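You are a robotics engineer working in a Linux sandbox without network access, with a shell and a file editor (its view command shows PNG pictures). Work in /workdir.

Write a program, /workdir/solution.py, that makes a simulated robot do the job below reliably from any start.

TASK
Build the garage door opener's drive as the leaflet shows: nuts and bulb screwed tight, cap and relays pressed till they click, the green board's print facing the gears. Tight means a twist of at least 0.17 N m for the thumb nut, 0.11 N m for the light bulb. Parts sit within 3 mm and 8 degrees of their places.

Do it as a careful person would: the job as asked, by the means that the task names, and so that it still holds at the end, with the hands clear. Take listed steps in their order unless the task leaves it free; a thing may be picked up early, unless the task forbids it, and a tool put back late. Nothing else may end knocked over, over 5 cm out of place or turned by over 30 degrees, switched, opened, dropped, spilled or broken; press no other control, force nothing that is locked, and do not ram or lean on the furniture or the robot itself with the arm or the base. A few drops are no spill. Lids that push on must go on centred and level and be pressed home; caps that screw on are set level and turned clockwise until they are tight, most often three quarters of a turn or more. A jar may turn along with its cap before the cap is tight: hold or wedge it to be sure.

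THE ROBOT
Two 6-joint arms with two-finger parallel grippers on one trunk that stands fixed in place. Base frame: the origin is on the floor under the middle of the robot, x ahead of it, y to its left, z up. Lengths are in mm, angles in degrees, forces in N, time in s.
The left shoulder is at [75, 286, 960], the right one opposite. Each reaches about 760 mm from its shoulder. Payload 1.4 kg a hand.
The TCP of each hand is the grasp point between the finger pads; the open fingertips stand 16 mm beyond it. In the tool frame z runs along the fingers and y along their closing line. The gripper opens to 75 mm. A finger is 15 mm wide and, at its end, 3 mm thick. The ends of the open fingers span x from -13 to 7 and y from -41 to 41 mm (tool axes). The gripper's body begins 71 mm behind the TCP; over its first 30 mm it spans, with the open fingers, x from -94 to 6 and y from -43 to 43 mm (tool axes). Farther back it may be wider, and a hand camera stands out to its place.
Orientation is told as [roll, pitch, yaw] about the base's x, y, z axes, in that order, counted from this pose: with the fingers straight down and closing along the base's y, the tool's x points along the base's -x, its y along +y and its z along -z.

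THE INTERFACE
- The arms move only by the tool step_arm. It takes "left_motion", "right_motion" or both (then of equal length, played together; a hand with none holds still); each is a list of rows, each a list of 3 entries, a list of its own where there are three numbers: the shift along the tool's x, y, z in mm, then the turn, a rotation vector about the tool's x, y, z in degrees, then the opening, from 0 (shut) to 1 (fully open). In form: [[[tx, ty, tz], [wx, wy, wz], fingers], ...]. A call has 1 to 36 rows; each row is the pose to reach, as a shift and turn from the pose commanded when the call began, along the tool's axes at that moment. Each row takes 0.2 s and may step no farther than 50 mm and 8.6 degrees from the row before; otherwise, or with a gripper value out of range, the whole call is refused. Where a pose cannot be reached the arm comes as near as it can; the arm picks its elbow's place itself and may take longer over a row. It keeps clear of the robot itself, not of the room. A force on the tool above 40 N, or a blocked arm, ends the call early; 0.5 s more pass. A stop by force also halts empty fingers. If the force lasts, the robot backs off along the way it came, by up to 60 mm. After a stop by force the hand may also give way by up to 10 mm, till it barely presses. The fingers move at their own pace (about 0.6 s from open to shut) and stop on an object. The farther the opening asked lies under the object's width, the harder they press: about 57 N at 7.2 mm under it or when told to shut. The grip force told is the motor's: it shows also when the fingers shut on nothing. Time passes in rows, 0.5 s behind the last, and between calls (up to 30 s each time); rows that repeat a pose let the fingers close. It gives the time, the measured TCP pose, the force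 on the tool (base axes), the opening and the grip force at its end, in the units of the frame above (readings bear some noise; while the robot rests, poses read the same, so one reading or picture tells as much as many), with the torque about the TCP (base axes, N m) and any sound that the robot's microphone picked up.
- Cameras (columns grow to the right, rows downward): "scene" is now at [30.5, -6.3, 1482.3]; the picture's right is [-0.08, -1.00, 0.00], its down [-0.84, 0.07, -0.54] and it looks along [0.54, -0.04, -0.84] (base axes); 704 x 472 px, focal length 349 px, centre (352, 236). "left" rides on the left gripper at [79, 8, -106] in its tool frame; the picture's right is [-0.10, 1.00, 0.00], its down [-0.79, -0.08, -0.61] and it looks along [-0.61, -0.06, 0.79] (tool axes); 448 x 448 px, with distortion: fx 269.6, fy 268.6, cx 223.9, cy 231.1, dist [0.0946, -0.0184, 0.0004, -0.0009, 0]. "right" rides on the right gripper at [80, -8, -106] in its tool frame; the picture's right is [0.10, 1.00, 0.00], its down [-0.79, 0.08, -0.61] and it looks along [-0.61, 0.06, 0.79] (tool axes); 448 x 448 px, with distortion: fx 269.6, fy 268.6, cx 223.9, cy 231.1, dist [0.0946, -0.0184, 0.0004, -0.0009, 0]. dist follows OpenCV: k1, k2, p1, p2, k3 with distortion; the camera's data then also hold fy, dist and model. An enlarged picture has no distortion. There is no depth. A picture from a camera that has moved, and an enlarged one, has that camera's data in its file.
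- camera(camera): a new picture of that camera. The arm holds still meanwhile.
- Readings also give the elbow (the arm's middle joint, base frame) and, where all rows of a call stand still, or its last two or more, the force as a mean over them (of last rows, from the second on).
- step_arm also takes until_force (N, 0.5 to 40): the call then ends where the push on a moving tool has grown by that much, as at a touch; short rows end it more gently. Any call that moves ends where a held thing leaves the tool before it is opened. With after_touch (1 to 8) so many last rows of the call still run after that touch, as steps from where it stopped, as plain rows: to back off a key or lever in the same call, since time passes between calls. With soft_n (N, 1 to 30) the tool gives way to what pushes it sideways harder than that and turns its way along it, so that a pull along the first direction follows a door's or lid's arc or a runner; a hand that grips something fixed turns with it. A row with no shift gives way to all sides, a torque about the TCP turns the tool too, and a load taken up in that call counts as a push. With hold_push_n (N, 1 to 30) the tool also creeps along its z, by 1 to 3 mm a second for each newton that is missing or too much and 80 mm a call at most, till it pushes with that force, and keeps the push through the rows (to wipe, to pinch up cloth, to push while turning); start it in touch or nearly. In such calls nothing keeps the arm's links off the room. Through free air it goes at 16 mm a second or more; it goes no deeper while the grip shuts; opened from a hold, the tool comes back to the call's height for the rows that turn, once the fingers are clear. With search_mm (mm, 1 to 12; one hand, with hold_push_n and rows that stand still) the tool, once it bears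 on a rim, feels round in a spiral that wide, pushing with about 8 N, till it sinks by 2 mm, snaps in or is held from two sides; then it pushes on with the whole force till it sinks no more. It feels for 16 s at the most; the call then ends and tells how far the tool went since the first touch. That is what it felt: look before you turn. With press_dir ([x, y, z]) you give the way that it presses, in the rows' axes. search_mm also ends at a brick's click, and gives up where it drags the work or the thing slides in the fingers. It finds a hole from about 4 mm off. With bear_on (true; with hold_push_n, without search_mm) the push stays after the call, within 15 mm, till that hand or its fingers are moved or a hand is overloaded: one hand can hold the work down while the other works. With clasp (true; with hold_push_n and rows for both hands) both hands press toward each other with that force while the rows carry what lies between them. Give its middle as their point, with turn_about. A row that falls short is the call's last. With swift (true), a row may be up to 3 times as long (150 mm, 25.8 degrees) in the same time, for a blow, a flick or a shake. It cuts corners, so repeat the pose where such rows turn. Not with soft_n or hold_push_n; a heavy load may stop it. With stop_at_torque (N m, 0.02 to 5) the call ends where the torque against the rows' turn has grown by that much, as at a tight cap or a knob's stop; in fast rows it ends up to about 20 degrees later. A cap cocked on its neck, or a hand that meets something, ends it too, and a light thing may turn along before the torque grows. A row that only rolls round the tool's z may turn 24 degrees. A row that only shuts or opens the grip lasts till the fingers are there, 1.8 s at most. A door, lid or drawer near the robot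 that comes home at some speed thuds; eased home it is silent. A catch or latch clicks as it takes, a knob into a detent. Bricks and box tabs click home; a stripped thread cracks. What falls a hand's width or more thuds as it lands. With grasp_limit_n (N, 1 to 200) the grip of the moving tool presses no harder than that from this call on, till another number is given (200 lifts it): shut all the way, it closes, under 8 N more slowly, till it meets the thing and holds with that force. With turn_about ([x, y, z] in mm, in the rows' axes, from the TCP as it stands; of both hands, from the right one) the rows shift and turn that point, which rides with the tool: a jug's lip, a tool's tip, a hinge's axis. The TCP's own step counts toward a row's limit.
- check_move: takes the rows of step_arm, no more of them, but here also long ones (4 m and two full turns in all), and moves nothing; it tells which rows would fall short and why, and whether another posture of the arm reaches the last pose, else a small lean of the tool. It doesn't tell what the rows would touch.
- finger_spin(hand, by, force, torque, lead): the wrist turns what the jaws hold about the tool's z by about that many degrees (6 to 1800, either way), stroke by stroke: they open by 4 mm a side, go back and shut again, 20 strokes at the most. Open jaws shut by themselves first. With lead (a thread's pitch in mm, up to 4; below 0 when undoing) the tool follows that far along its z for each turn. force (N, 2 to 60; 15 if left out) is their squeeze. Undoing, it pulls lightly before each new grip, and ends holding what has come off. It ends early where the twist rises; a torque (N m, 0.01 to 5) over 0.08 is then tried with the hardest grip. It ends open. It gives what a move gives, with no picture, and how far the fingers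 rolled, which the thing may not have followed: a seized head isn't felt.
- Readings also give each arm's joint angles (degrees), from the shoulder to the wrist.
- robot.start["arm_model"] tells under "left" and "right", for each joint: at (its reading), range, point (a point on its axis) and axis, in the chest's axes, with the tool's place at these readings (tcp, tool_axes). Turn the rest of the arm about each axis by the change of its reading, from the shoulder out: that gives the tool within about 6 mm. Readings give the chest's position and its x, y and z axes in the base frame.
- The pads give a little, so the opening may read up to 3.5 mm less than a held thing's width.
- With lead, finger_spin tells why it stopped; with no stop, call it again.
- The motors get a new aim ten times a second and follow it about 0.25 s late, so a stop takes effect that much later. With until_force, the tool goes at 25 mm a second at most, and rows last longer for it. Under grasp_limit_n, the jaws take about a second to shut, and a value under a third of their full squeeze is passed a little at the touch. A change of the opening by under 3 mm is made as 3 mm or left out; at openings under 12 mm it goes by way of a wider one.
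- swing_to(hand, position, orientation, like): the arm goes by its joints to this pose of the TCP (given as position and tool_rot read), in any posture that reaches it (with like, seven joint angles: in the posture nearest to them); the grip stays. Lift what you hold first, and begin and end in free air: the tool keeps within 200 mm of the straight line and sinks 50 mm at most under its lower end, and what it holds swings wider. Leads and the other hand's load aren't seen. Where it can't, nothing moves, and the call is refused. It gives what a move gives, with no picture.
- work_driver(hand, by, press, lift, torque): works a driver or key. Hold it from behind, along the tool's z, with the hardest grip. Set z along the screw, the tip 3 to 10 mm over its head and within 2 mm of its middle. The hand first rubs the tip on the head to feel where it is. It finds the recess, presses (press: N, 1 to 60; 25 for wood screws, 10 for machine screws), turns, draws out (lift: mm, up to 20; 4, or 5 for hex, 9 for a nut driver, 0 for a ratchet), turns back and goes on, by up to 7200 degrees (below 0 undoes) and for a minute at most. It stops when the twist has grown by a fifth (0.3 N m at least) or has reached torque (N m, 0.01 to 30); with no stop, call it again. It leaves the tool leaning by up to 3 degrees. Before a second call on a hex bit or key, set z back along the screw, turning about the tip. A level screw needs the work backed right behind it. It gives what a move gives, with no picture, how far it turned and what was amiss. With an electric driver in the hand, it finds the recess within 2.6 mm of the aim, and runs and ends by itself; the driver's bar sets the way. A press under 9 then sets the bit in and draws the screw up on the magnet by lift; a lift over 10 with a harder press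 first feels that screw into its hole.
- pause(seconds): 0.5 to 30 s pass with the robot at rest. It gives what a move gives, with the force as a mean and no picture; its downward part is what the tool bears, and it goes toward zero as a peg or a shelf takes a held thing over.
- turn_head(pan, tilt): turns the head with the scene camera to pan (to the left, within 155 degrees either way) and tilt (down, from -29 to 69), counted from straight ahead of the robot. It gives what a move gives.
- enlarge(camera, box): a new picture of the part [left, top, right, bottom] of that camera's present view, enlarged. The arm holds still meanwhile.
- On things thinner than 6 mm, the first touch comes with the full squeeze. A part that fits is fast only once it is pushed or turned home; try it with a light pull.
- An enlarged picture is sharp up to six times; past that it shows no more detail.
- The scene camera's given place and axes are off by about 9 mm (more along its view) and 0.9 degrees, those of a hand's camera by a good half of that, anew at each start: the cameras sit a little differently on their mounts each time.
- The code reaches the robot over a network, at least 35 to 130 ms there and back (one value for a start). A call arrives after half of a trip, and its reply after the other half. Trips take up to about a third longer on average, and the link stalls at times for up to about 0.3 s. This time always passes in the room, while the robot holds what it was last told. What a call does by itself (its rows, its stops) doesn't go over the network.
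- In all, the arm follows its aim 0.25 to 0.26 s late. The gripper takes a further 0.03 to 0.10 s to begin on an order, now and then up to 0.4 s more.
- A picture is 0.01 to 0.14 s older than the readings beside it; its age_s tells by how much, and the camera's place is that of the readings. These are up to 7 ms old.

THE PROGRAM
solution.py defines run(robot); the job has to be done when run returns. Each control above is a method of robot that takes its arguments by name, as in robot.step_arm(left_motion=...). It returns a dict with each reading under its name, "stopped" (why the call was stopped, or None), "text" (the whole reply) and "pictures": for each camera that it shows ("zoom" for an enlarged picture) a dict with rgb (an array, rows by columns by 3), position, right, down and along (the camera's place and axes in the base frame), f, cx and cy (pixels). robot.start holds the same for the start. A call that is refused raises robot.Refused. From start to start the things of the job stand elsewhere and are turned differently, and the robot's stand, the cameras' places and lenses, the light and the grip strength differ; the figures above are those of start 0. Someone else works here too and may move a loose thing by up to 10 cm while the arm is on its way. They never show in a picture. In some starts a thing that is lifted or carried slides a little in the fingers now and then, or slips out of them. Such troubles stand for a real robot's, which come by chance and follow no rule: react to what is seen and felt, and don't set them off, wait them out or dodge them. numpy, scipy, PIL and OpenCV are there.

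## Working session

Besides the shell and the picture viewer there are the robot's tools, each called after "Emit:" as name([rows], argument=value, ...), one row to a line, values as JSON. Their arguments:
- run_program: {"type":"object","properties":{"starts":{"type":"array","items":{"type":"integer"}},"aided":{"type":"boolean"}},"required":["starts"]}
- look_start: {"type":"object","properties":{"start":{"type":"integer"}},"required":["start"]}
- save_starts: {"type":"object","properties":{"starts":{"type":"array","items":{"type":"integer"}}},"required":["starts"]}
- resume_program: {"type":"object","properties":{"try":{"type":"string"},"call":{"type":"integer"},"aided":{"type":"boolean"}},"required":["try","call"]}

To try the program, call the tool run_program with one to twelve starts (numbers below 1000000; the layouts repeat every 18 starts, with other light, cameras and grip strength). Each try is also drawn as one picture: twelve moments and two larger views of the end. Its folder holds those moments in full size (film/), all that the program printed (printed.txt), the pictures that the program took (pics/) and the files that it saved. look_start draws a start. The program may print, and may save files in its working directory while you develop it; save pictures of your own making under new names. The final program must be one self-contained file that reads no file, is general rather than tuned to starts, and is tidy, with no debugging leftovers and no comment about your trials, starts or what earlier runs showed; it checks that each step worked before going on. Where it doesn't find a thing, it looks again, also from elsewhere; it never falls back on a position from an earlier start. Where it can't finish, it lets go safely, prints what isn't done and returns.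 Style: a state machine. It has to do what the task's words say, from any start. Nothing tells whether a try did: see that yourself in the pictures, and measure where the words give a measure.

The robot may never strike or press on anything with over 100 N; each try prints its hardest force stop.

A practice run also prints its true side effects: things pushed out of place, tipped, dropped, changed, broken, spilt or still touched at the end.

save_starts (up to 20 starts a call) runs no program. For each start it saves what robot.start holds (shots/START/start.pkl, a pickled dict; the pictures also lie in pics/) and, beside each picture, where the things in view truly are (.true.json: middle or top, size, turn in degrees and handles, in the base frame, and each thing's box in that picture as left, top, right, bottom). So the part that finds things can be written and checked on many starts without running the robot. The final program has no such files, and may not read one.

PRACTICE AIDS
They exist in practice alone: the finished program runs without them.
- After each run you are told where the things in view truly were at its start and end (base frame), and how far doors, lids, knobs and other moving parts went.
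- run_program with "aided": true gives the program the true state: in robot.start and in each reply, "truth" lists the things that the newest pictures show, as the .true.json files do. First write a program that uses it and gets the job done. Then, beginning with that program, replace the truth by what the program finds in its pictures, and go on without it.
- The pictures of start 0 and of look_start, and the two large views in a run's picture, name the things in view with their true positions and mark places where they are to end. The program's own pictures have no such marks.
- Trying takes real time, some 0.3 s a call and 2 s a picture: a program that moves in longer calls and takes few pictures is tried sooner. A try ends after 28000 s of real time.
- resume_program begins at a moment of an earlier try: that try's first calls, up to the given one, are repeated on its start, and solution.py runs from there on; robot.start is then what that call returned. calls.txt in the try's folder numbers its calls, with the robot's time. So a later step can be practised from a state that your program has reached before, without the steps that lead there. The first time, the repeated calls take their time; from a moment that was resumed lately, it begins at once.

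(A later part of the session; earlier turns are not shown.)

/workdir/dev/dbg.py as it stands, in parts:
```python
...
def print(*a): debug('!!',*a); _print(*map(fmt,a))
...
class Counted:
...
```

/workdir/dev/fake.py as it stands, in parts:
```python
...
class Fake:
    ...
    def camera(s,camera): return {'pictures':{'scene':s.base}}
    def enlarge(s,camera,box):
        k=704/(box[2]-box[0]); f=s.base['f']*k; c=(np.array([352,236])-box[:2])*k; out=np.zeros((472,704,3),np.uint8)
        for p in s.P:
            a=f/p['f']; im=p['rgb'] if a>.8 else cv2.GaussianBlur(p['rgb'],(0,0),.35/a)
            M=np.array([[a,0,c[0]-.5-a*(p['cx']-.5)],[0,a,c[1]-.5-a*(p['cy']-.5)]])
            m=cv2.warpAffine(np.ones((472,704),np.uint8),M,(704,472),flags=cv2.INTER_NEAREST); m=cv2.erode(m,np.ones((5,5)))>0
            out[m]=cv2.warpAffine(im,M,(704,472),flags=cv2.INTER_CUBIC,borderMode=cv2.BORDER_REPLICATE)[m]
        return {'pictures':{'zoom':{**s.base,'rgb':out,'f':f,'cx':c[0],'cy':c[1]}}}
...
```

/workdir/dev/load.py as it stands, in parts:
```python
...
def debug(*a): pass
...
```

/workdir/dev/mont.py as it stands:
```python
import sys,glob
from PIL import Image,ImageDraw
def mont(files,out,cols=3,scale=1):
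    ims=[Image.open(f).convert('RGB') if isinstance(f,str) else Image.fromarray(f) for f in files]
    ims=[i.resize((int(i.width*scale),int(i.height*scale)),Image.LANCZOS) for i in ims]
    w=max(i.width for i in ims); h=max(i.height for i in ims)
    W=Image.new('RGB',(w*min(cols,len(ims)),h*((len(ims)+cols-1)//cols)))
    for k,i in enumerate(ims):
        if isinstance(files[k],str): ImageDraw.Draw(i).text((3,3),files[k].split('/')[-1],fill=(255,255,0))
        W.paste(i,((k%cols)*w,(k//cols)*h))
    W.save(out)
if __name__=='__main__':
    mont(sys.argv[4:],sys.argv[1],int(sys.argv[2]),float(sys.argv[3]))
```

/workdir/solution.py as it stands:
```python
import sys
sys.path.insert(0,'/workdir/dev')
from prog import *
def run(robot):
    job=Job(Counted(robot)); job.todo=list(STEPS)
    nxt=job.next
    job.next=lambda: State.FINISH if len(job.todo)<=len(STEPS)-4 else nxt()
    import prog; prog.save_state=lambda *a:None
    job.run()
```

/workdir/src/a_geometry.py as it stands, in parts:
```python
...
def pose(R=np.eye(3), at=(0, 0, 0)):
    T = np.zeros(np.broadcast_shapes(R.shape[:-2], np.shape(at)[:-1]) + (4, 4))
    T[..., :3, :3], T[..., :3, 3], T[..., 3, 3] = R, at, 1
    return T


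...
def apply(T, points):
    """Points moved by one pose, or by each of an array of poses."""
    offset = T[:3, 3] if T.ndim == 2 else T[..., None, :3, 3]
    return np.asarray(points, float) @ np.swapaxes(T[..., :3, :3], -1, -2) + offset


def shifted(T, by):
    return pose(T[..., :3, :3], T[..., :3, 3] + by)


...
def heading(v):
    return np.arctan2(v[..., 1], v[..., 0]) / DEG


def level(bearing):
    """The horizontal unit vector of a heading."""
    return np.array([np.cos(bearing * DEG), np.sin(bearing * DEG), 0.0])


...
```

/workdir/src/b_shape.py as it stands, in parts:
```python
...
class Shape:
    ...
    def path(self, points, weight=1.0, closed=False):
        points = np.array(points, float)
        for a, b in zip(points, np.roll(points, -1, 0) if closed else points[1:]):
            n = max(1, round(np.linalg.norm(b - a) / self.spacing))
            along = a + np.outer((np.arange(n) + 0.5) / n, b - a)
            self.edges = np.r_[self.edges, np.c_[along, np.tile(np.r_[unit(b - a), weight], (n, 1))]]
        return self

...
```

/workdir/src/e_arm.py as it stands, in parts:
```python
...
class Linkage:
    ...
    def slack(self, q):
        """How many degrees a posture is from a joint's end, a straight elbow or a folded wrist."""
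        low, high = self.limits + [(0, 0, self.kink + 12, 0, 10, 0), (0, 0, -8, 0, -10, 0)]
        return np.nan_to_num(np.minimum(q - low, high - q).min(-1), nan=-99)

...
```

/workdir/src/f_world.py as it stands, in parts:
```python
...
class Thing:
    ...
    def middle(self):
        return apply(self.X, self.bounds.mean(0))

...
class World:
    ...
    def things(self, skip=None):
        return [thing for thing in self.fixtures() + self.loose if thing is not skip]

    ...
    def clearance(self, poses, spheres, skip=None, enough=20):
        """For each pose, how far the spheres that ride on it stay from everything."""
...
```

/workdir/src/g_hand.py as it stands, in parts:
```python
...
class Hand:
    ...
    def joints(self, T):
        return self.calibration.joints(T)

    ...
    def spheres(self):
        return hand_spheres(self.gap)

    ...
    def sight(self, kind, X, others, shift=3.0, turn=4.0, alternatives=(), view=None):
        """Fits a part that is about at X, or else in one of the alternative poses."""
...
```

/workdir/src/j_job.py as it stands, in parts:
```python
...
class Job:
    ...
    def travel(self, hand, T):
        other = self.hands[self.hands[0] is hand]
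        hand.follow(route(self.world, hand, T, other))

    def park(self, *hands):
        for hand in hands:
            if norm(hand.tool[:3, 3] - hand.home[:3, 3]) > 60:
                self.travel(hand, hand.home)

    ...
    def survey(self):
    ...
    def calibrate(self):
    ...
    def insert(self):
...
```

```bash
cd /workdir; cat src/j_job.py dev/dbg.py dev/prog.py dev/load.py
```

```text
# ---------------------------------------------------------------------------------------------
# The job, as a state machine
# ---------------------------------------------------------------------------------------------
State = enum.Enum('State', 'SURVEY CALIBRATE NEXT LOCATE APPROACH GRASP INSPECT HANDOVER CARRY INSERT PRESS '
                           'RELEASE SCREW VERIFY RECOVER FINISH DONE')


class Job:
    TROUBLES_PER_STEP = 8

    def __init__(self, robot):
        self.world = World(robot)
        self.hands = [Hand(robot, 'left'), Hand(robot, 'right')]
        self.todo = list(STEPS)
        self.step = self.plan = self.hand = self.part = self.pick = None
        self.spin, self.short, self.width = np.eye(4), 0.0, 0.0
        self.troubles = 0

    def run(self, state=State.SURVEY):
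        while state is not State.DONE:
            try:
                debug_state(self, state)
                state = getattr(self, state.name.lower())()
            except (Trouble, self.world.robot.Refused) as trouble:
                print(f'{self.step.name if self.step else "setting up"}: {trouble}')
                self.troubles += 1
                if state is State.FINISH:
                    break
                state = State.RECOVER if self.step and self.troubles <= self.TROUBLES_PER_STEP else State.FINISH
        print('not done: ' + ', '.join(step.name for step in self.todo) if self.todo else 'the drive is built')

    @property
    def kind(self):
        return self.step.kind

    def travel(self, hand, T):
        other = self.hands[self.hands[0] is hand]
        hand.follow(route(self.world, hand, T, other))

    def park(self, *hands):
        for hand in hands:
            if norm(hand.tool[:3, 3] - hand.home[:3, 3]) > 60:
                self.travel(hand, hand.home)

    def missing(self):
        """How many parts of each kind are neither built in nor known to lie somewhere."""
        wanted = collections.Counter(step.kind for step in self.todo)
        wanted.subtract(thing.kind for thing in self.world.loose)
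        return wanted

    # Getting to know the bench and the hands

    def survey(self):
        for hand in self.hands:
            hand.swing(hand.home)
        for pan, tilt in World.HEAD_POSES:
            self.world.turn_head(pan, tilt)
            if self.world.find_fixtures():
                self.world.find_parts(self.missing())
                return State.CALIBRATE
        raise Trouble('the chassis and its trays are not to be seen')

    def calibrate(self):
        over = self.world.chassis.X[:3, 3] + 190 * EZ
        for hand in self.hands:
            hand.set_gap(FULLY_OPEN)
            bearing, doubt, fingers = heading(over - hand.linkage.base), 20.0, hand.find_fingers()
            for turn, lean, back in ((0, 20, 130), (35, 25, 90), (-35, 25, 90), (0, 45, 20)):
                self.travel(hand, pose(aim(bearing + turn, lean), over - back * level(bearing + turn / 2)))
                fingers = fingers or hand.find_fingers()
                if fingers and hand.take_bearings(self.world, doubt) is not None:
                    doubt = 8.0
            self.park(hand)
            if not hand.calibration.sightings:
                raise Trouble(f'the {hand.side} camera finds neither its fingers nor the chassis')
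        return State.NEXT

    def next(self):
        if not self.todo:
            return State.FINISH
        self.step, self.troubles = self.todo[0], 0
        self.plan = Plan(self.world, self.hands, self.step)
        return State.LOCATE

    # Taking a part

    def locate(self):
        world = self.world
        for _ in range(2):
            options = [(self.plan.pick(thing, self.hands), thing) for thing in world.loose if thing.kind is self.kind]
            if options:
                break
            self.park(*self.hands)
            world.find_parts(self.missing())
        else:
            raise Trouble('the part is not to be seen')
        self.pick, self.part = min(options, key=lambda option: option[0].cost)
        if self.pick.cost >= NEVER:
            raise Trouble('no hand can take the part')
        self.hand = self.pick.hand
        self.park(self.plan.other(self.hand))
        return State.APPROACH

    def approach(self):
        hand, part, kind = self.hand, self.part, self.kind
        hand.set_gap(max(self.pick.gap, 55))
        self.travel(hand, shifted(part.X @ self.pick.G, HOVER * EZ))
        middle = apply(part.X, kind.middle)
        others = [(thing.shape, thing.X) for thing in self.world.things(part) if thing not in self.world.trays]
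        ways = [([kind.at(R, middle) for R in kind.rests], 0.7, -0.02), ([kind.at(R, middle) for R in kind.leans], 8, -0.07)]
        match = hand.sight(kind, part.X, others, 6, 6, ways)
        if match.score < 0.45:
            raise Trouble('the part is no longer where it was')
        seen = kind.right_way_up(match.X)
        if norm(apply(seen, kind.middle) - middle) < 9:
            before = hand.tool
            hand.calibration.learn(hand.q, shifted(before, middle - apply(seen, kind.middle)),
                                   recentred(spread(2.5, 2), before[:3, 3] - middle))
            seen = hand.tool @ inv(before) @ seen
        part.X = seen
        self.pick = self.plan.pick(part, [hand], near=hand.tool)
        if self.pick.cost >= NEVER:
            raise Trouble('this hand cannot take the part')
        if norm(difference(part.X @ self.pick.G, hand.tool)[3:]) > 20:
            self.travel(hand, shifted(part.X @ self.pick.G, HOVER * EZ))
        hand.glide(shifted(part.X @ self.pick.G, 30 * EZ))
        match = hand.sight(kind, part.X, others)
        if match.score < 0.45:
            raise Trouble('the part is no longer where it was')
        part.X = match.X
        return State.GRASP

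    def close_on(self, hand, X, G, width):
        """Shuts the fingers on a part, and checks by their gap that they have it."""
        hand.glide(X @ G, 10)
        hand.settle(X @ G, 1.5)
        hand.grip(self.kind.squeeze)
        debug('closed', hand.gap, width, difference(hand.tool, X @ G))
        if not -8 < hand.gap - width < 4 or hand.gap < 0.3:
            raise Trouble('the fingers did not close on the part')
        hand.held, self.width = Thing(self.kind.shape, inv(hand.tool) @ X, self.kind), width
        hand.held.X[1, 3] = inv(G)[1, 3]

    def grasp(self):
        hand = self.hand
        hand.set_gap(self.pick.gap)
        self.close_on(hand, self.part.X, self.pick.G, self.pick.width)
        self.world.loose.remove(self.part)
        hand.glide(shifted(hand.tool, HOVER * EZ), 14)
        return State.INSPECT

    def check_hold(self, hand, shift=2.0, turn=3.0):
        """Looks how the part sits in the fingers; tells by how far its ends have moved in them."""
        if abs(hand.gap - self.width) > 9:
            raise Trouble('the part has left the fingers')
        kind, X = self.kind, hand.tool @ hand.held.X
        point, axis = apply(hand.tool, GRIP_POINT), hand.tool[:3, 1]
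        match = hand.sight(kind, X, [], shift, turn)
        if match.score < 0.55:
            match = hand.sight(kind, X, [], 5, 8, [([turned(X, axis * a, point) for a in range(-45, 46, 15)], 8, 0)])
        if match.score < 0.4:
            raise Trouble('the part is not to be seen in the fingers')
        hand.held.X = inv(hand.tool) @ match.X
        ends = [0 * EZ, kind.height * EZ]
        return norm(apply(match.X, ends) - apply(X, ends)).max()

    def inspect(self):
        hand = self.hand
        self.check_hold(hand, 3.0, 6.0)
        costs, shorts = seating(self.world, hand, self.step, self.kind.spins @ inv(hand.held.X), self.width)
        best = np.argmin(costs)
        debug('seat cost', costs[best], shorts[best], 'held', hand.held.X[:3, 3], hand.held.X[:3, 2])
        if costs[best] >= NEVER:
            return State.HANDOVER
        self.spin, self.short = self.kind.spins[best], shorts[best]
        return State.CARRY

    def handover(self):
        giver, taker = self.hand, self.plan.other(self.hand)
        handover = self.plan.handover(giver, inv(giver.held.X), self.width)
        if handover.cost >= NEVER:
            raise Trouble('the part can be neither seated nor handed over')
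        self.park(taker)
        self.travel(giver, handover.giving)
        self.check_hold(giver)
        taker.set_gap(max(handover.width + 14, 55))
        X = giver.tool @ giver.held.X
        self.travel(taker, X @ handover.G @ pose(at=-HOVER * EZ))
        for back, shift in ((HOVER, 6.0), (28, 3.0)):
            if back < HOVER:
                taker.glide(X @ handover.G @ pose(at=-back * EZ))
            offset = X @ inv(giver.tool @ giver.held.X)
            match = taker.sight(self.kind, X, [(finger_solids(giver.gap), offset @ giver.tool)], shift, 1.5)
            if match.score < 0.4:
                raise Trouble('the other hand does not see the part')
            X = match.X
        taker.set_gap(max(handover.width + 9, 16))
        self.close_on(taker, X, handover.G, handover.width)
        giver.held, self.hand = None, taker
        giver.set_gap(max(giver.gap + 10, 16))
        giver.glide(giver.tool @ pose(at=-50 * EZ))
        self.park(giver)
        return State.INSPECT

    # Seating it

    def over_seat(self, height):
        """The tool's pose that has the held part so high over its seat."""
        return shifted(self.world.seat(self.step) @ self.spin, height * EZ) @ inv(self.hand.held.X)

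    def off_seat(self):
        """Where the held part's foot is, counted from its seat."""
        return (self.hand.tool @ self.hand.held.X)[:3, 3] - self.world.seat(self.step)[:3, 3]

    def bearings(self, hand, doubt=4.0):
        if hand.take_bearings(self.world, doubt) is None and hand.take_bearings(self.world, 15.0) is None:
            raise Trouble('the chassis is not to be seen')

    def carry(self):
        self.travel(self.hand, self.over_seat(self.step.entry + ABOVE_ENTRY))
        self.bearings(self.hand, 6.0)
        return State.INSPECT if self.check_hold(self.hand) > 4 else State.INSERT

    def bear_down(self, height, force):
        """Pushes the held part toward a height over its seat."""
        hand = self.hand
        q = hand.joints(self.over_seat(height))
        aim = q + hand.sag + hand.pushing(q, self.world.seat(self.step)[:3, 3] + height * EZ, force)
        hand.play([*np.linspace(hand.aim, aim, 5)[1:], aim])

    def insert(self):
        hand, entry = self.hand, self.step.entry
        for attempt in range(6):
            hand.glide(self.over_seat(entry + 4), 10)
            self.bearings(hand)
            for _ in range(3):
                if norm(self.off_seat()[:2]) < 0.8:
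                    break
                hand.settle(self.over_seat(entry + 4), 0)
            debug('aligned', self.off_seat() - entry * EZ)
            hand.follow(hand.line(self.over_seat(max(entry - 8, self.short))), 5)
            debug('lowered', self.off_seat() - entry * EZ)
            for push in (0, 1.5, 3, 4.5):
                off = self.off_seat()
                if off[2] < entry - 3.5:
                    break
                self.bear_down(off[2], -5 * EZ - push * unit(off * (1, 1, 0)))
                debug('pushed', push, self.off_seat() - entry * EZ)
            if self.off_seat()[2] < entry - 3.5:
                break
            hand.glide(shifted(hand.tool, 10 * EZ), 6)
            if self.check_hold(hand) > 4:
                hand.glide(shifted(hand.tool, 15 * EZ))
                return State.INSPECT
        else:
            raise Trouble('the part does not go in')
        if self.off_seat()[2] > self.short + 1:
            hand.follow(hand.line(self.over_seat(self.short - 1)), 12)
        debug('down', self.off_seat())
        for force in (3, 6):
            if self.off_seat()[2] > self.short + 2 and not self.step.click:
                self.bear_down(self.off_seat()[2], -force * EZ)
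                debug('down', force, self.off_seat())
        return State.PRESS if self.step.click else State.RELEASE

    def press(self):
        hand = self.hand
        for force in (10, 16, 22, 28, 33):
            hand.sounds = ''
            self.bear_down(max(self.off_seat()[2], 0), -force * EZ)
            debug('press', force, self.off_seat(), hand.sounds, hand.reply[hand.side + '_contact_force'])
            if 'click' in hand.sounds:
                break
        return State.RELEASE

    def let_go(self, hand, rise):
        """Takes off any push, opens the fingers and lifts them clear."""
        if hand.aim is not None:
            hand.play(np.linspace(hand.aim, hand.q + hand.sag, 3)[1:])
        hand.set_gap(max(self.width + 7, 15))
        hand.held = None
        hand.glide(shifted(hand.tool, rise * EZ), 14)

    def release(self):
        X = self.hand.tool @ self.hand.held.X
        self.let_go(self.hand, max(30, self.step.entry + ABOVE_ENTRY - self.off_seat()[2] - self.kind.height / 2))
        self.part = Thing(self.kind.shape, self.world.seat(self.step) @ self.spin, self.kind)
        if self.step.twist:
            self.part.X[2, 3] = X[2, 3]
        return State.VERIFY

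    def verify(self):
        hand, world = self.hand, self.world
        hand.set_gap(max(self.width + 7, 55))
        self.bearings(hand)
        others = [(thing.shape, thing.X) for thing in (world.chassis, *world.placed.values())]
        match = hand.sight(self.kind, self.part.X, others, 4, 3)
        debug('verify', match.score, apply(inv(world.chassis.X), match.X[:3, 3]) - self.step.seat[:3, 3], angle(match.X[:3, 2], EZ))
        self.part.X = match.X
        if self.step.twist:
            return State.SCREW
        return self.built_in()

    def built_in(self):
        self.part.X = self.world.seat(self.step) @ self.spin
        self.world.placed[self.step] = self.part
        self.todo.remove(self.step)
        return State.NEXT

    def screw(self):
        return self.built_in()

    # Trouble and the end

    def recover(self):
        return State.FINISH

    def finish(self):
        self.park(*self.hands)
        return State.DONE


def run(robot):
    Job(robot).run()
# debugging hooks (development only)
_log=open('log.txt','a',buffering=1); _n=[0]; _print=print; _job=[None]
def fmt(x):
    if isinstance(x,np.ndarray): return '['+' '.join(f'{a:.1f}' if abs(x).max()>1.001 else f'{a:.2f}' for a in x.ravel())+']'
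    return f'{x:.2f}' if isinstance(x,(float,np.floating)) else str(x)
def debug(*a): _log.write('   '+' '.join(map(fmt,a))+'\n')
def print(*a): debug('!!',*a); _print(*map(fmt,a))
def debug_state(job,state):
    _job[0]=job; _log.write(f"{state.name} {job.step.name if job.step else ''} t={max(h.reply['clock'] for h in job.hands):.0f} call={getattr(job.world.robot,'n',0)} cpu={time.process_time():.0f}\n")
    if state.name in('NEXT','INSPECT','CARRY','SCREW'): save_state(job,state)
def overlay(view,shape,X,others=()):
    im=view.rgb.copy(); _,uv,n,w=seen_edges(shape,X,view,others,most=3000)
    for u in uv: cv2.circle(im,tuple(np.rint(u*8).astype(int)),5,(255,0,255),-1,cv2.LINE_AA,3)
    return im
def snap(tag,view,im,data):
    _n[0]+=1; os.makedirs('dbg',exist_ok=True); cv2.putText(im,f'{_n[0]} {tag}',(3,14),0,.5,(0,255,255),1,cv2.LINE_AA)
    cv2.imwrite(f'dbg/{_n[0]:03d}.jpg',im[...,::-1]); pickle.dump(dict(tag=tag,pic=getattr(_job[0].world.robot,'npic',0),T=view.T,**data),open(f'dbg/{_n[0]:03d}.pkl','wb')); return _n[0]
def debug_sight(hand,kind,view,match,X):
    n=snap(f'{kind.name} {match.score:.2f}',view,overlay(view,kind.shape,match.X,hand.in_the_way()),dict(kind=kind.name,X=match.X,X0=X,tool=hand.tool,gap=hand.gap,score=match.score,held=hand.held is not None))
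    debug(f'#{n} sight',hand.side[0],match.score,int(match.count),apply(match.X,kind.middle)-apply(X,kind.middle),'turn',round(float(angle(match.X[:3,2],X[:3,2])),1))
def debug_bearings(hand,view,match,d):
    n=snap(f'chassis {match.score:.2f}',view,overlay(view,CHASSIS,match.X,hand.in_the_way()),dict(X=match.X,q=hand.q,tool=hand.tool,gap=hand.gap))
    debug(f'#{n} bearings',hand.side[0],match.score,int(match.count),d)
class Counted:
    def __init__(s,robot,n=0): s.r=robot; s.n=n; s.npic=0; s.start=robot.start; s.Refused=robot.Refused
    def __getattr__(s,k):
        f=getattr(s.r,k)
        def g(**a):
            s.n+=1; r=f(**a)
            if k in('enlarge','camera'): s.npic=s.n
            extra=[l for l in r['text'].splitlines() if not l.startswith(('clock','left','right','chest','head pan'))] if k in('step_arm','swing_to','finger_spin') else []
            if extra: debug('TEXT',' / '.join(extra)[:300])
            return r
        return g
class _P(pickle.Pickler):
    def persistent_id(s,o):
        if isinstance(o,Counted): return 'robot'
        if isinstance(o,Kind): return ('k',KINDS.index(o))
        if isinstance(o,Step): return ('s',STEPS.index(o))
        if isinstance(o,Plan): return 'plan'
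        if isinstance(o,Shape):
            for i,k in enumerate(KINDS):
                if k.shape is o: return ('h',i)
            if o is CHASSIS: return 'chassis'
def save_state(job,state):
    os.makedirs('st',exist_ok=True)
    cam=job.world.camera; cam.fields={}; cam.soft=None
    with open(f'st/{job.world.robot.n}.pkl','wb') as f: _P(f).dump((job.__dict__,state.name))
def load_state(robot,path):
    class U(pickle.Unpickler):
        def persistent_load(s,p):
            if p=='robot': return robot
            if p=='plan': return None
            if p=='chassis': return CHASSIS
            return {'k':lambda i:KINDS[i],'s':lambda i:STEPS[i],'h':lambda i:KINDS[i].shape}[p[0]](p[1])
    d,state=U(open(path,'rb')).load(); job=Job.__new__(Job); job.__dict__.update(d); robot.n=int(os.path.basename(path)[:-4])
    if job.step: job.plan=Plan(job.world,job.hands,job.step)
    return job,State[state]
import collections,scipy.spatial.distance,itertools,enum,functools,numpy as np,cv2,glob,pickle,time,os
np.set_printoptions(precision=2,suppress=True,linewidth=200)
for _f in sorted(glob.glob('/workdir/src/[a-y]_*.py')): exec(compile(open(_f).read(),_f,'exec'))
exec(compile(open('/workdir/dev/dbg.py').read(),'/workdir/dev/dbg.py','exec'))
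import collections,scipy.spatial.distance,itertools,enum,functools,numpy as np,cv2,json,glob,pickle,sys,os,time
from PIL import Image,ImageDraw
sys.path.insert(0,'/workdir/dev')
from mont import mont
np.set_printoptions(precision=2,suppress=True,linewidth=200)
for _f in sorted(glob.glob('/workdir/src/[a-y]_*.py')): exec(compile(open(_f).read(),_f,'exec'))
def loadpic(f):
    d=json.load(open(f[:-4]+'.json')); d['rgb']=np.array(Image.open(f).convert('RGB')); return d
def draw(view,items,scale=2,text='',im=None):
    im=cv2.resize(view.rgb,None,fx=scale,fy=scale,interpolation=cv2.INTER_CUBIC)
    for k,(sh,X) in enumerate(items):
        _,uv,n,w=seen_edges(sh,X,view,[it for j,it in enumerate(items) if j!=k],most=5000)
        for u in uv: cv2.circle(im,tuple(np.rint(((u+.5)*scale-.5)*8).astype(int)),5,[(255,0,255),(0,255,0),(0,200,255)][min(k,1) if k<2 else 1+k%2],-1,cv2.LINE_AA,3)
    cv2.putText(im,text,(3,14),0,.5,(255,255,0),1,cv2.LINE_AA)
    return im
def debug(*a): pass
debug_sight=debug_bearings=debug_state=debug
```

```bash
cd /workdir; sed -n 150,260p runs/010_start3/log.txt; echo ======; cat runs/010_start8/log.txt | cut -c1-150
```

```text
   aligned [-0.6 -0.0 1.4]
   lowered [0.1 0.1 -7.5]
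   down [1.1 1.4 2.9]
   down 3 [-0.81 -0.29 1.00]
RELEASE limit gear t=207 call=178 cpu=47
VERIFY limit gear t=212 call=181 cpu=47
   #75 bearings l 0.62 943 [-0.04 0.05 -0.42 0.07 -0.03 0.03]
   #76 sight l 0.56 178 [0.34 0.80 0.93] turn 1.10
   verify 0.56 [-0.79 0.12 0.93] 1.05
NEXT limit gear t=213 call=184 cpu=47
LOCATE drive gear t=213 call=184 cpu=48
APPROACH drive gear t=213 call=184 cpu=49
   #77 sight l 0.58 348 [-0.8 2.8 -1.6] turn 0.50
   #78 sight l 0.60 334 [-0.7 -1.2 0.2] turn 0.10
GRASP drive gear t=223 call=189 cpu=51
   closed 24.60 25 [-2.1 -0.0 -3.0 0.1 0.6 -0.1]
INSPECT drive gear t=230 call=194 cpu=51
   #79 sight l 0.57 318 [0.0 -1.7 0.0] turn 0.10
   seat cost 0.73 0.00 held [10.0 0.2 30.0] [-0.50 -0.01 -0.87]
CARRY drive gear t=230 call=195 cpu=51
   #80 bearings l 0.77 909 [0.19 0.39 -0.35 0.01 0.07 -0.12]
   #81 sight l 0.60 310 [0.02 -0.07 -0.05] turn 0.10
INSERT drive gear t=234 call=198 cpu=51
   #82 bearings l 0.75 869 [-0.39 -0.27 0.77 -0.07 -0.04 -0.03]
   aligned [-0.56 -0.83 0.90]
   lowered [6.1 -2.3 0.2]
   pushed 0 [0.3 0.4 -1.1]
   pushed 1.50 [-0.9 -5.5 -0.9]
   pushed 3 [-1.5 22.1 -16.2]
   down [-0.3 -1.6 1.1]
RELEASE drive gear t=248 call=208 cpu=52
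VERIFY drive gear t=253 call=211 cpu=52
   #83 bearings l 0.72 881 [0.1 0.3 -1.0 0.1 -0.0 0.1]
   #84 sight l 0.60 270 [-2.5 2.0 -3.8] turn 0.10
   verify 0.60 [-2.0 -2.6 -3.8] 0.13
NEXT drive gear t=254 call=214 cpu=52
FINISH drive gear t=254 call=214 cpu=52
   !! not done: first spacer, second spacer, plate, upper bushing, first thumb nut, second thumb nut, sprocket, cap, board, capacitor, first relay, second relay, bulb
======
SURVEY  t=0 call=0 cpu=0
CALIBRATE  t=2 call=24 cpu=22
   !! left fingers 0.86 [-3.7 0.8 7.2 -0.1 0.4 0.1]
   #1 bearings l 0.79 1004 [10.1 -9.3 5.4 0.0 -1.7 -0.3]
   #2 bearings l 0.79 1019 [-0.5 -0.4 -1.1 -0.1 -0.0 -0.1]
   #3 bearings l 0.79 1054 [-1.7 -2.2 1.0 0.0 0.2 -0.1]
   #4 bearings l 0.70 461 [0.9 0.7 -1.8 0.2 0.3 -0.7]
   !! right fingers 0.89 [5.3 -2.2 -2.3 0.7 -0.2 -0.3]
   #5 bearings r 0.77 991 [9.4 -9.2 2.5 -1.3 0.6 0.1]
   #6 bearings r 0.71 991 [-0.93 0.75 0.74 0.51 0.15 0.22]
   #7 bearings r 0.76 1006 [-0.30 0.66 -0.07 -0.35 0.07 -0.04]
   #8 bearings r 0.78 764 [-0.9 0.5 -1.2 -0.1 0.1 0.4]
NEXT  t=66 call=46 cpu=23
LOCATE lower bushing t=66 call=46 cpu=24
APPROACH lower bushing t=66 call=46 cpu=25
   #9 sight l 0.55 173 [-2.3 -1.1 -1.5] turn 0.70
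   #10 sight l 0.58 182 [-0.13 -0.22 0.26] turn 2.40
GRASP lower bushing t=76 call=51 cpu=27
   closed 24.10 26.00 [0.5 -0.3 -1.4 -0.2 -0.0 0.3]
INSPECT lower bushing t=82 call=55 cpu=27
   #11 sight l 0.58 155 [2.7 -0.2 -0.9] turn 2.20
   seat cost 6.69 0.00 held [2.7 -0.6 24.2] [-0.33 0.03 -0.94]
CARRY lower bushing t=82 call=56 cpu=27
   #12 bearings l 0.78 720 [1.4 2.9 -0.0 0.2 -0.1 0.2]
   #13 sight l 0.52 155 [-0.05 0.12 0.10] turn 0.10
   #14 sight l 0.57 155 [-0.04 0.14 0.10] turn 0.40
INSERT lower bushing t=87 call=60 cpu=27
   #15 bearings l 0.74 582 [-0.42 -0.25 -0.16 -0.03 0.00 -0.08]
   aligned [-0.2 -0.2 4.9]
   lowered [-0.3 -1.1 -5.8]
   down [0.6 0.5 6.0]
   down 3 [-0.3 -0.5 6.0]
   down 6 [-0.8 -0.3 5.5]
RELEASE lower bushing t=97 call=68 cpu=27
VERIFY lower bushing t=101 call=71 cpu=27
   #16 bearings l 0.73 763 [-0.10 -0.29 -0.67 0.01 0.03 0.10]
   #17 sight l 0.64 114 [0.48 0.75 0.91] turn 2.00
   verify 0.64 [-1.1 0.4 0.9] 1.97
NEXT lower bushing t=102 call=74 cpu=28
LOCATE shaft t=102 call=74 cpu=29
APPROACH shaft t=102 call=74 cpu=29
   #18 sight l 0.74 196 [-9.2 2.0 3.0] turn 5.80
   #19 sight l 0.72 194 [-1.5 1.4 -1.6] turn 1.70
GRASP shaft t=112 call=79 cpu=31
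   closed 11.20 11.50 [0.2 1.3 -2.4 -0.1 0.5 0.6]
INSPECT shaft t=119 call=84 cpu=31
   #20 sight l 0.61 183 [1.3 -0.7 4.5] turn 2.60
   seat cost 0.85 0.00 held [35.7 -0.3 72.5] [-0.53 0.01 -0.85]
CARRY shaft t=119 call=85 cpu=31
   #21 bearings l 0.76 778 [-0.58 0.20 1.00 0.01 -0.07 -0.06]
   #22 sight l 0.57 181 [-0.0 1.0 0.1] turn 1.80
INSERT shaft t=123 call=88 cpu=31
   #23 bearings l 0.75 805 [0.19 0.82 -0.17 0.06 0.01 0.10]
   aligned [-0.7 1.9 -2.9]
   lowered [-0.8 1.8 -7.0]
   down [-0.3 1.6 8.3]
   down 3 [-0.1 2.3 8.1]
   down 6 [-0.3 2.6 7.7]
RELEASE shaft t=134 call=97 cpu=31
VERIFY shaft t=138 call=100 cpu=31
   #24 bearings l 0.71 912 [-0.2 -1.3 -0.5 -0.0 0.1 -0.2]
   #25 sight l 0.68 179 [-0.1 3.1 4.5] turn 2.30
   verify 0.68 [-1.1 0.0 4.5] 2.26
NEXT shaft t=139 call=103 cpu=32
LOCATE limit gear t=139 call=103 cpu=33
APPROACH limit gear t=139 call=103 cpu=34
   #26 sight l 0.58 176 [-2.9 3.9 -1.7] turn 1.50
   #27 sight l 0.50 176 [0.2 -1.3 -1.0] turn 3.00
GRASP limit gear t=153 call=108 cpu=36
   closed 15.70 16.60 [0.2 0.5 -2.0 0.0 -0.5 0.4]
INSPECT limit gear t=160 call=113 cpu=36
   #28 sight l 0.56 142 [0.02 0.93 0.33] turn 2.30
   seat cost 0.38 0.00 held [7.1 -0.4 27.8] [-0.36 0.03 -0.93]
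CARRY limit gear t=160 call=114 cpu=37
   #29 bearings l 0.79 766 [0.53 0.93 0.15 0.04 0.01 0.25]
   #30 sight l 0.57 142 [-0.02 0.11 0.09] turn 0.30
INSERT limit gear t=167 call=117 cpu=37
   #31 bearings l 0.78 654 [-0.9 -1.1 0.0 0.1 -0.0 -0.1]
   aligned [-0.1 -0.4 2.7]
   lowered [0.2 -0.4 -5.9]
   down [0.41 0.13 0.27]
RELEASE limit gear t=175 call=124 cpu=37
VERIFY limit gear t=179 call=127 cpu=37
   #32 bearings l 0.76 858 [-0.36 0.04 -0.37 -0.09 -0.03 -0.06]
   #33 sight l 0.57 168 [-0.06 -0.30 0.29] turn 1.10
   verify 0.57 [0.26 -0.24 0.29] 1.08
NEXT limit gear t=180 call=130 cpu=37
LOCATE drive gear t=180 call=130 cpu=38
APPROACH drive gear t=180 call=130 cpu=39
   #34 sight l 0.59 353 [-1.0 2.8 -0.0] turn 0.40
   #35 sight l 0.62 333 [-0.10 -0.20 -0.77] turn 0.10
GRASP drive gear t=189 call=135 cpu=41
   closed 24.80 25 [-0.3 0.0 -1.3 -0.1 0.2 0.2]
INSPECT drive gear t=196 call=139 cpu=41
   #36 sight l 0.61 317 [0.2 -1.2 0.0] turn 0.10
   seat cost 0.74 0.00 held [11.1 0.1 31.4] [-0.50 -0.00 -0.87]
CARRY drive gear t=196 call=140 cpu=41
   #37 bearings l 0.79 909 [0.21 0.35 -0.33 0.07 0.00 -0.01]
   #38 sight l 0.65 282 [0.03 -0.05 -0.06] turn 0.00
INSERT drive gear t=200 call=143 cpu=41
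   #39 bearings l 0.75 835 [-1.8 -1.6 -0.2 -0.0 -0.1 -0.2]
   aligned [-0.3 -0.7 6.7]
   lowered [0.4 -0.0 -5.7]
   down [0.5 -1.7 5.3]
   down 3 [0.1 -1.8 5.3]
   down 6 [-0.3 -1.1 4.7]
RELEASE drive gear t=212 call=151 cpu=42
VERIFY drive gear t=217 call=154 cpu=42
   #40 bearings l 0.72 904 [0.5 1.1 0.0 -0.0 0.0 0.1]
   #41 sight l 0.48 296 [0.0 -0.1 6.3] turn 0.20
   verify 0.48 [0.1 0.0 6.3] 0.15
NEXT drive gear t=218 call=157 cpu=42
FINISH drive gear t=218 call=157 cpu=42
   !! not done: first spacer, second spacer, plate, upper bushing, first thumb nut, second thumb nut, sprocket, cap, board, capacitor, first relay, se
```

```bash
cd /workdir/dev; python mont.py /tmp/m.png 5 0.7 ../runs/010_start3/dbg/0{17,18,19,20,22,33,43,52,64,66}.jpg; ls ../runs/010_start3
```

```text
calls.txt
dbg
film
film.png
log.txt
pics
printed.txt
solution.py
```

View /tmp/m.png

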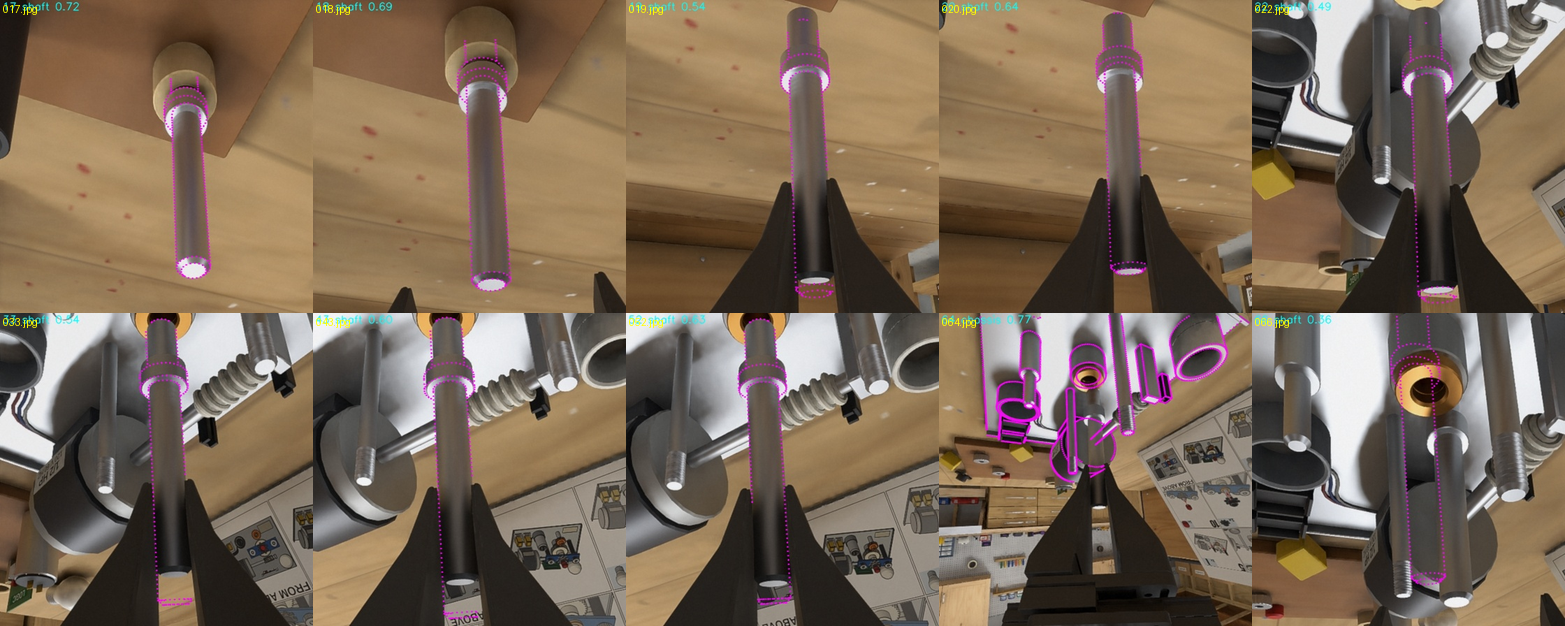

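```bash
cd /workdir; cat dev/fake.py dev/bundle.py; cat runs/008_start0/solution.py; python - <<'E'
import json,glob
f=sorted(glob.glob('shots/0/pics/*scene*.true.json'))[0]
d=json.load(open(f))
print(type(d))
for t in (d if isinstance(d,list) else d.get('things',d)): print(json.dumps(t)[:220])
E
```

```text
from parts import *
class Fake:
    def __init__(s,run):
        P=[loadpic(f) for f in sorted(glob.glob(f'/workdir/runs/{run}/pics/*.png')) if ('scene' in f or 'zoom' in f) and '000_' not in f]
        s.base=[p for p in P if p['rgb'].shape[1]==704 and p['cx']==352 and p['cy']==236][0]
        s.P=sorted([p for p in P if p['rgb'].shape[1]==704],key=lambda p:p['f'])
    def turn_head(s,**k): pass
    def camera(s,camera): return {'pictures':{'scene':s.base}}
    def enlarge(s,camera,box):
        k=704/(box[2]-box[0]); f=s.base['f']*k; c=(np.array([352,236])-box[:2])*k; out=np.zeros((472,704,3),np.uint8)
        for p in s.P:
            a=f/p['f']; im=p['rgb'] if a>.8 else cv2.GaussianBlur(p['rgb'],(0,0),.35/a)
            M=np.array([[a,0,c[0]-.5-a*(p['cx']-.5)],[0,a,c[1]-.5-a*(p['cy']-.5)]])
            m=cv2.warpAffine(np.ones((472,704),np.uint8),M,(704,472),flags=cv2.INTER_NEAREST); m=cv2.erode(m,np.ones((5,5)))>0
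            out[m]=cv2.warpAffine(im,M,(704,472),flags=cv2.INTER_CUBIC,borderMode=cv2.BORDER_REPLICATE)[m]
        return {'pictures':{'zoom':{**s.base,'rgb':out,'f':f,'cx':c[0],'cy':c[1]}}}
NAMES={'bushing':'flanged bushing','shaft':'drive shaft','sprocket':'chain sprocket','spacer':'long spacer','plate':'bearing plate','cap':'shaft cap','board':'logic board','capacitor':'start capacitor','relay':'motor relay','bulb':'light bulb'}
def report(W,s,quiet=True):
    T=truth(s%18); ch=[t for t in T if t['name']=='opener chassis'][0]; C=pose(turns(2,ch['yaw']),ch['centre'][:2]+[740]); fix=C@inv(W.chassis.X); out=[]
    for th in W.loose:
        c=apply(fix@th.X,th.kind.middle); L=[t for t in T if t['name']==NAMES.get(th.kind.name,th.kind.name)]; tilt=angle(th.X[:3,2],EZ)
        t=min(L,key=lambda t:norm(c-t['centre']),default=None)
        if t is None or norm(c-t['centre'])>30: out.append(f'{th.kind.name}? {c.round()} t{tilt:.0f}'); continue
        d=c-t['centre']; dt=tilt-t.get('tilt',0)
        if not quiet or norm(d)>6 or abs(dt)>8: out.append(f'{th.kind.name} d{d.round()} t{tilt:.0f}/{t.get("tilt",0)}')
    print(s,len(W.loose),'chassis',difference(W.chassis.X,C).round(1)[[0,1,2,5]],'; '.join(out))
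def show(W,views):
    return [draw(v,[(t.shape,t.X) for t in W.things()],1) for v in views]
if __name__=='__main__':
    ims=[]
    for run in sys.argv[1:]:
        t=time.process_time(); W=World(Fake(run)); W.turn_head(0,57); ok=W.find_fixtures(); t1=time.process_time()
        W.find_parts({k:k.count for k in KINDS}); print(ok,W.leaflet is not None,round(t1-t,1),round(time.process_time()-t1,1),end=' '); report(W,int(run.split('start')[1]))
        ims+=show(W,[W.look_over(*z) for z in W.ZONES.values()])
    mont(ims,"/tmp/a%s.png"%sys.argv[1][-1],2,1)
from load import *
def bundle(make,par,obs,free,rounds,prior_sd=3.,stiff=None,verbose=True):
    """obs: list of [view,X]; make(par)->Shape with (nearly) fixed topology"""
    par0=dict(par); stiff=spread(30,10) if stiff is None else stiff
    for reach in rounds:
        sh=make(par); shs=[]
        for k in free:
            for e in (.01,-.01,.003):
                s2=make({**par,k:par[k]+e})
                if s2.edges.shape==sh.edges.shape and s2.flanks.shape==sh.flanks.shape: break
            else: raise Exception(k)
            shs.append((s2,e))
        n=len(free); H=np.eye(n)/prior_sd**2; g=np.array([par0[k]-par[k] for k in free])/prior_sd**2; sc=[]
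        for o in obs:
            view,X=o[:2]; others=o[2] if len(o)>2 else ()
            m=fit(sh,X,[view],X,stiff,(reach,reach),others); X=o[1]=m.X; sc.append(m.score)
            keep,uv,nr,w=seen_edges(sh,X,view,others,most=2500); eye=apply(inv(X),view.T[:3,3])
            if len(keep)<20: continue
            P=sh.outline(eye)[keep,:3]
            Jx=np.stack([np.sum((view.project(apply(nudged(X,np.eye(6)[i]*.01),P))-uv)*nr,1)/.01 for i in range(6)],1)
            Jp=np.stack([np.sum((view.project(apply(X,s2.outline(eye)[keep,:3]))-uv)*nr,1)/e for s2,e in shs],1)
            off,st=view.edges_across(uv,nr,reach); miss,tr=pick_edges(off,st,np.zeros(len(uv)),reach*.35); w=w*tr*.3
            A=Jx.T@(Jx*w[:,None])+stiff; B=Jx.T@(Jp*w[:,None]); Ai=np.linalg.inv(A)
            H+=Jp.T@(Jp*w[:,None])-B.T@Ai@B; g+=Jp.T@(w*miss)-B.T@Ai@(Jx.T@(w*miss))
        d=np.linalg.solve(H,g); sd=np.sqrt(np.diag(np.linalg.inv(H)))
        for k,x in zip(free,d): par[k]+=x
        if verbose: print('reach',reach,'score',np.mean(sc).round(3),'min',np.min(sc).round(2),'step',np.abs(d).max().round(2),flush=True)
    print(', '.join(f'{k}={par[k]:.2f}'+(f'(?{s:.1f})' if s>.15 else '') for k,s in zip(free,sd)))
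    return sc
import sys
sys.path.insert(0,'/workdir/dev')
from ex import *
def run(robot):
    E=Ex(robot)
    E.swing('right',(230,-480,960),aim(-30,0)); E.swing('left',(230,480,960),aim(30,0))
    E.call('turn_head',pan=0,tilt=57)
    r=E.call('camera',camera='scene'); T=r['truth']; pic=r['pictures']['scene']
    def tile(P,w):
        d=np.array(P)-pic['position']; z=d@pic['along']; u,v=d@pic['right']/z*pic['f']+pic['cx'],d@pic['down']/z*pic['f']+pic['cy']
        a=max(w/2/z*pic['f'],58.7); b=a*472/704; u=np.clip(u,a,704-a); v=np.clip(v,b,472-b)
        E.call('enlarge',f'tile{w}',camera='scene',box=[round(u-a),round(v-b),round(u+a),round(v+b)])
    C=[t for t in T if 'chassis' in t['name']][0]['centre']
    tile(C,380)
    for sg in(1,-1):
        tile((510,C[1]+sg*300,760),640)
        for x in(410,610): tile((x,C[1]+sg*300,760),330)
    for h in('left','right'):
        for g in(1,.45):
            E.g[h]=g; E.qs(h,[E.q[h]]*2); E.call('enlarge','finger',camera=h,box=[0,0,448,448])
    E.save()
<class 'dict'>
{"name": "opener chassis", "centre": [517.0, -11.0, 788.0], "size": [250.0, 170.0, 97.0], "yaw": -117.0, "tilt": 0, "foot_top_z": [740.0, 837.0], "box": [303, 193, 394, 280]}
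{"name": "flanged bushing", "centre": [370.0, 202.0, 760.0], "size": [26.0, 26.0, 17.0], "yaw": 38.0, "tilt": 0, "foot_top_z": [752.0, 769.0], "box": [238, 285, 250, 298]}
{"name": "flanged bushing", "centre": [385.0, 343.0, 760.0], "size": [26.0, 26.0, 17.0], "yaw": 45.0, "tilt": 0, "foot_top_z": [752.0, 769.0], "box": [174, 284, 187, 296]}
{"name": "drive shaft", "centre": [564.0, 337.0, 804.0], "size": [18.0, 18.0, 104.0], "yaw": -90.0, "tilt": 0, "foot_top_z": [752.0, 856.0], "box": [186, 210, 199, 225]}
{"name": "drive gear", "centre": [444.0, 180.0, 766.0], "size": [58.0, 58.0, 28.0], "yaw": 90.0, "tilt": 0, "foot_top_z": [752.0, 780.0]}
{"name": "limit gear", "centre": [363.0, 400.0, 751.0], "size": [34.0, 34.0, 22.0], "yaw": 9.0, "tilt": 0, "foot_top_z": [740.0, 762.0], "box": [148, 297, 165, 313]}
{"name": "long spacer", "centre": [564.0, 265.0, 787.0], "size": [16.0, 16.0, 70.0], "yaw": -90.0, "tilt": 0, "foot_top_z": [752.0, 822.0], "box": [215, 206, 230, 228]}
{"name": "bearing plate", "centre": [480.0, 305.0, 763.0], "size": [118.0, 32.0, 5.0], "yaw": -90.0, "tilt": 0, "foot_top_z": [761.0, 766.0], "box": [178, 245, 229, 260]}
{"name": "chain sprocket", "centre": [351.0, -424.0, 755.0], "size": [40.0, 40.0, 16.0], "yaw": -4.0, "tilt": 23, "foot_top_z": [740.0, 770.0], "box": [510, 273, 525, 289]}
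{"name": "start capacitor", "centre": [592.0, -226.0, 786.0], "size": [34.0, 34.0, 69.0], "yaw": -142.0, "tilt": 0, "foot_top_z": [752.0, 821.0], "box": [409, 184, 426, 209]}
{"name": "logic board", "centre": [557.0, -317.0, 780.0], "size": [60.0, 9.0, 56.0], "yaw": -95.0, "tilt": 1, "foot_top_z": [752.0, 808.0], "box": [442, 198, 469, 212]}
{"name": "thumb nut", "centre": [391.0, -328.0, 759.0], "size": [25.0, 25.0, 14.0], "yaw": 97.0, "tilt": 0, "foot_top_z": [752.0, 766.0], "box": [468, 261, 480, 272]}
{"name": "thumb nut", "centre": [482.0, -254.0, 759.0], "size": [25.0, 25.0, 14.0], "yaw": 25.0, "tilt": 0, "foot_top_z": [752.0, 766.0], "box": [430, 231, 440, 241]}
{"name": "shaft cap", "centre": [578.0, -418.0, 759.0], "size": [20.0, 20.0, 14.0], "yaw": 18.0, "tilt": 0, "foot_top_z": [752.0, 766.0], "box": [484, 198, 492, 206]}
{"name": "motor relay", "centre": [364.0, -281.0, 762.0], "size": [20.0, 26.0, 30.0], "yaw": -168.0, "tilt": 90, "foot_top_z": [752.0, 772.0], "box": [448, 269, 467, 287]}
{"name": "motor relay", "centre": [439.0, -384.0, 762.0], "size": [20.0, 26.0, 30.0], "yaw": 69.0, "tilt": 90, "foot_top_z": [752.0, 772.0], "box": [483, 239, 501, 255]}
```

```bash
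cd /workdir; cat > solution.py <<'E'
import sys
sys.path.insert(0,'/workdir/dev')
from prog import *
def run(robot):
    R=Counted(robot); job=Job(R); import prog; prog.print=debug; prog._job[0]=job
    job.survey(); W=job.world; pic=dict(position=W.camera.T[:3,3],right=W.camera.T[:3,0],down=W.camera.T[:3,1],along=W.camera.T[:3,2],f=W.camera.f,cx=352,cy=236)
    def tile(P,w):
        d=np.array(P)-pic['position']; z=d@pic['along']; u,v=d@pic['right']/z*pic['f']+pic['cx'],d@pic['down']/z*pic['f']+pic['cy']
        a=max(w/2/z*pic['f'],58.7); b=a*472/704; u=np.clip(u,a,704-a); v=np.clip(v,b,472-b)
        R.enlarge(camera='scene',box=[round(u-a),round(v-b),round(u+a),round(v+b)])
    C=W.chassis.middle
    for sg in(1,-1):
        for x in(410,610): tile((x,C[1]+sg*300,760),330)
    job.calibrate()
    for hand,sg in zip(job.hands,(1,-1)):
        for part in sorted([t for t in W.loose if (t.middle[1]-C[1])*sg>0],key=lambda t:t.middle[0]):
            kind=part.kind; mid=apply(part.X,kind.middle); b=heading(mid-hand.linkage.base)
            others=[(t.shape,t.X) for t in W.things(part) if t not in W.trays]
            for leans,bs in(((10,20,30),(30,15,0)),((50,40,30,20),(-30,-15,0))):
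                done=False
                for lean in leans:
                    for db in bs:
                        for up in (15,35,55):
                            T=shifted(pose(aim(b+db,lean),mid),(kind.height/2*abs(part.X[2,2])+up+10)*EZ-25*level(b+db))
                            if not done and hand.linkage.slack(hand.joints(T))>5 and W.clearance(T[None],hand.spheres())[0]>14:
                                try:
                                    job.travel(hand,T); done=True
                                    m=hand.sight(kind,part.X,others,6,6)
                                except Trouble as e: debug(e)
        job.park(hand)
E
```

```text
(no output)
```

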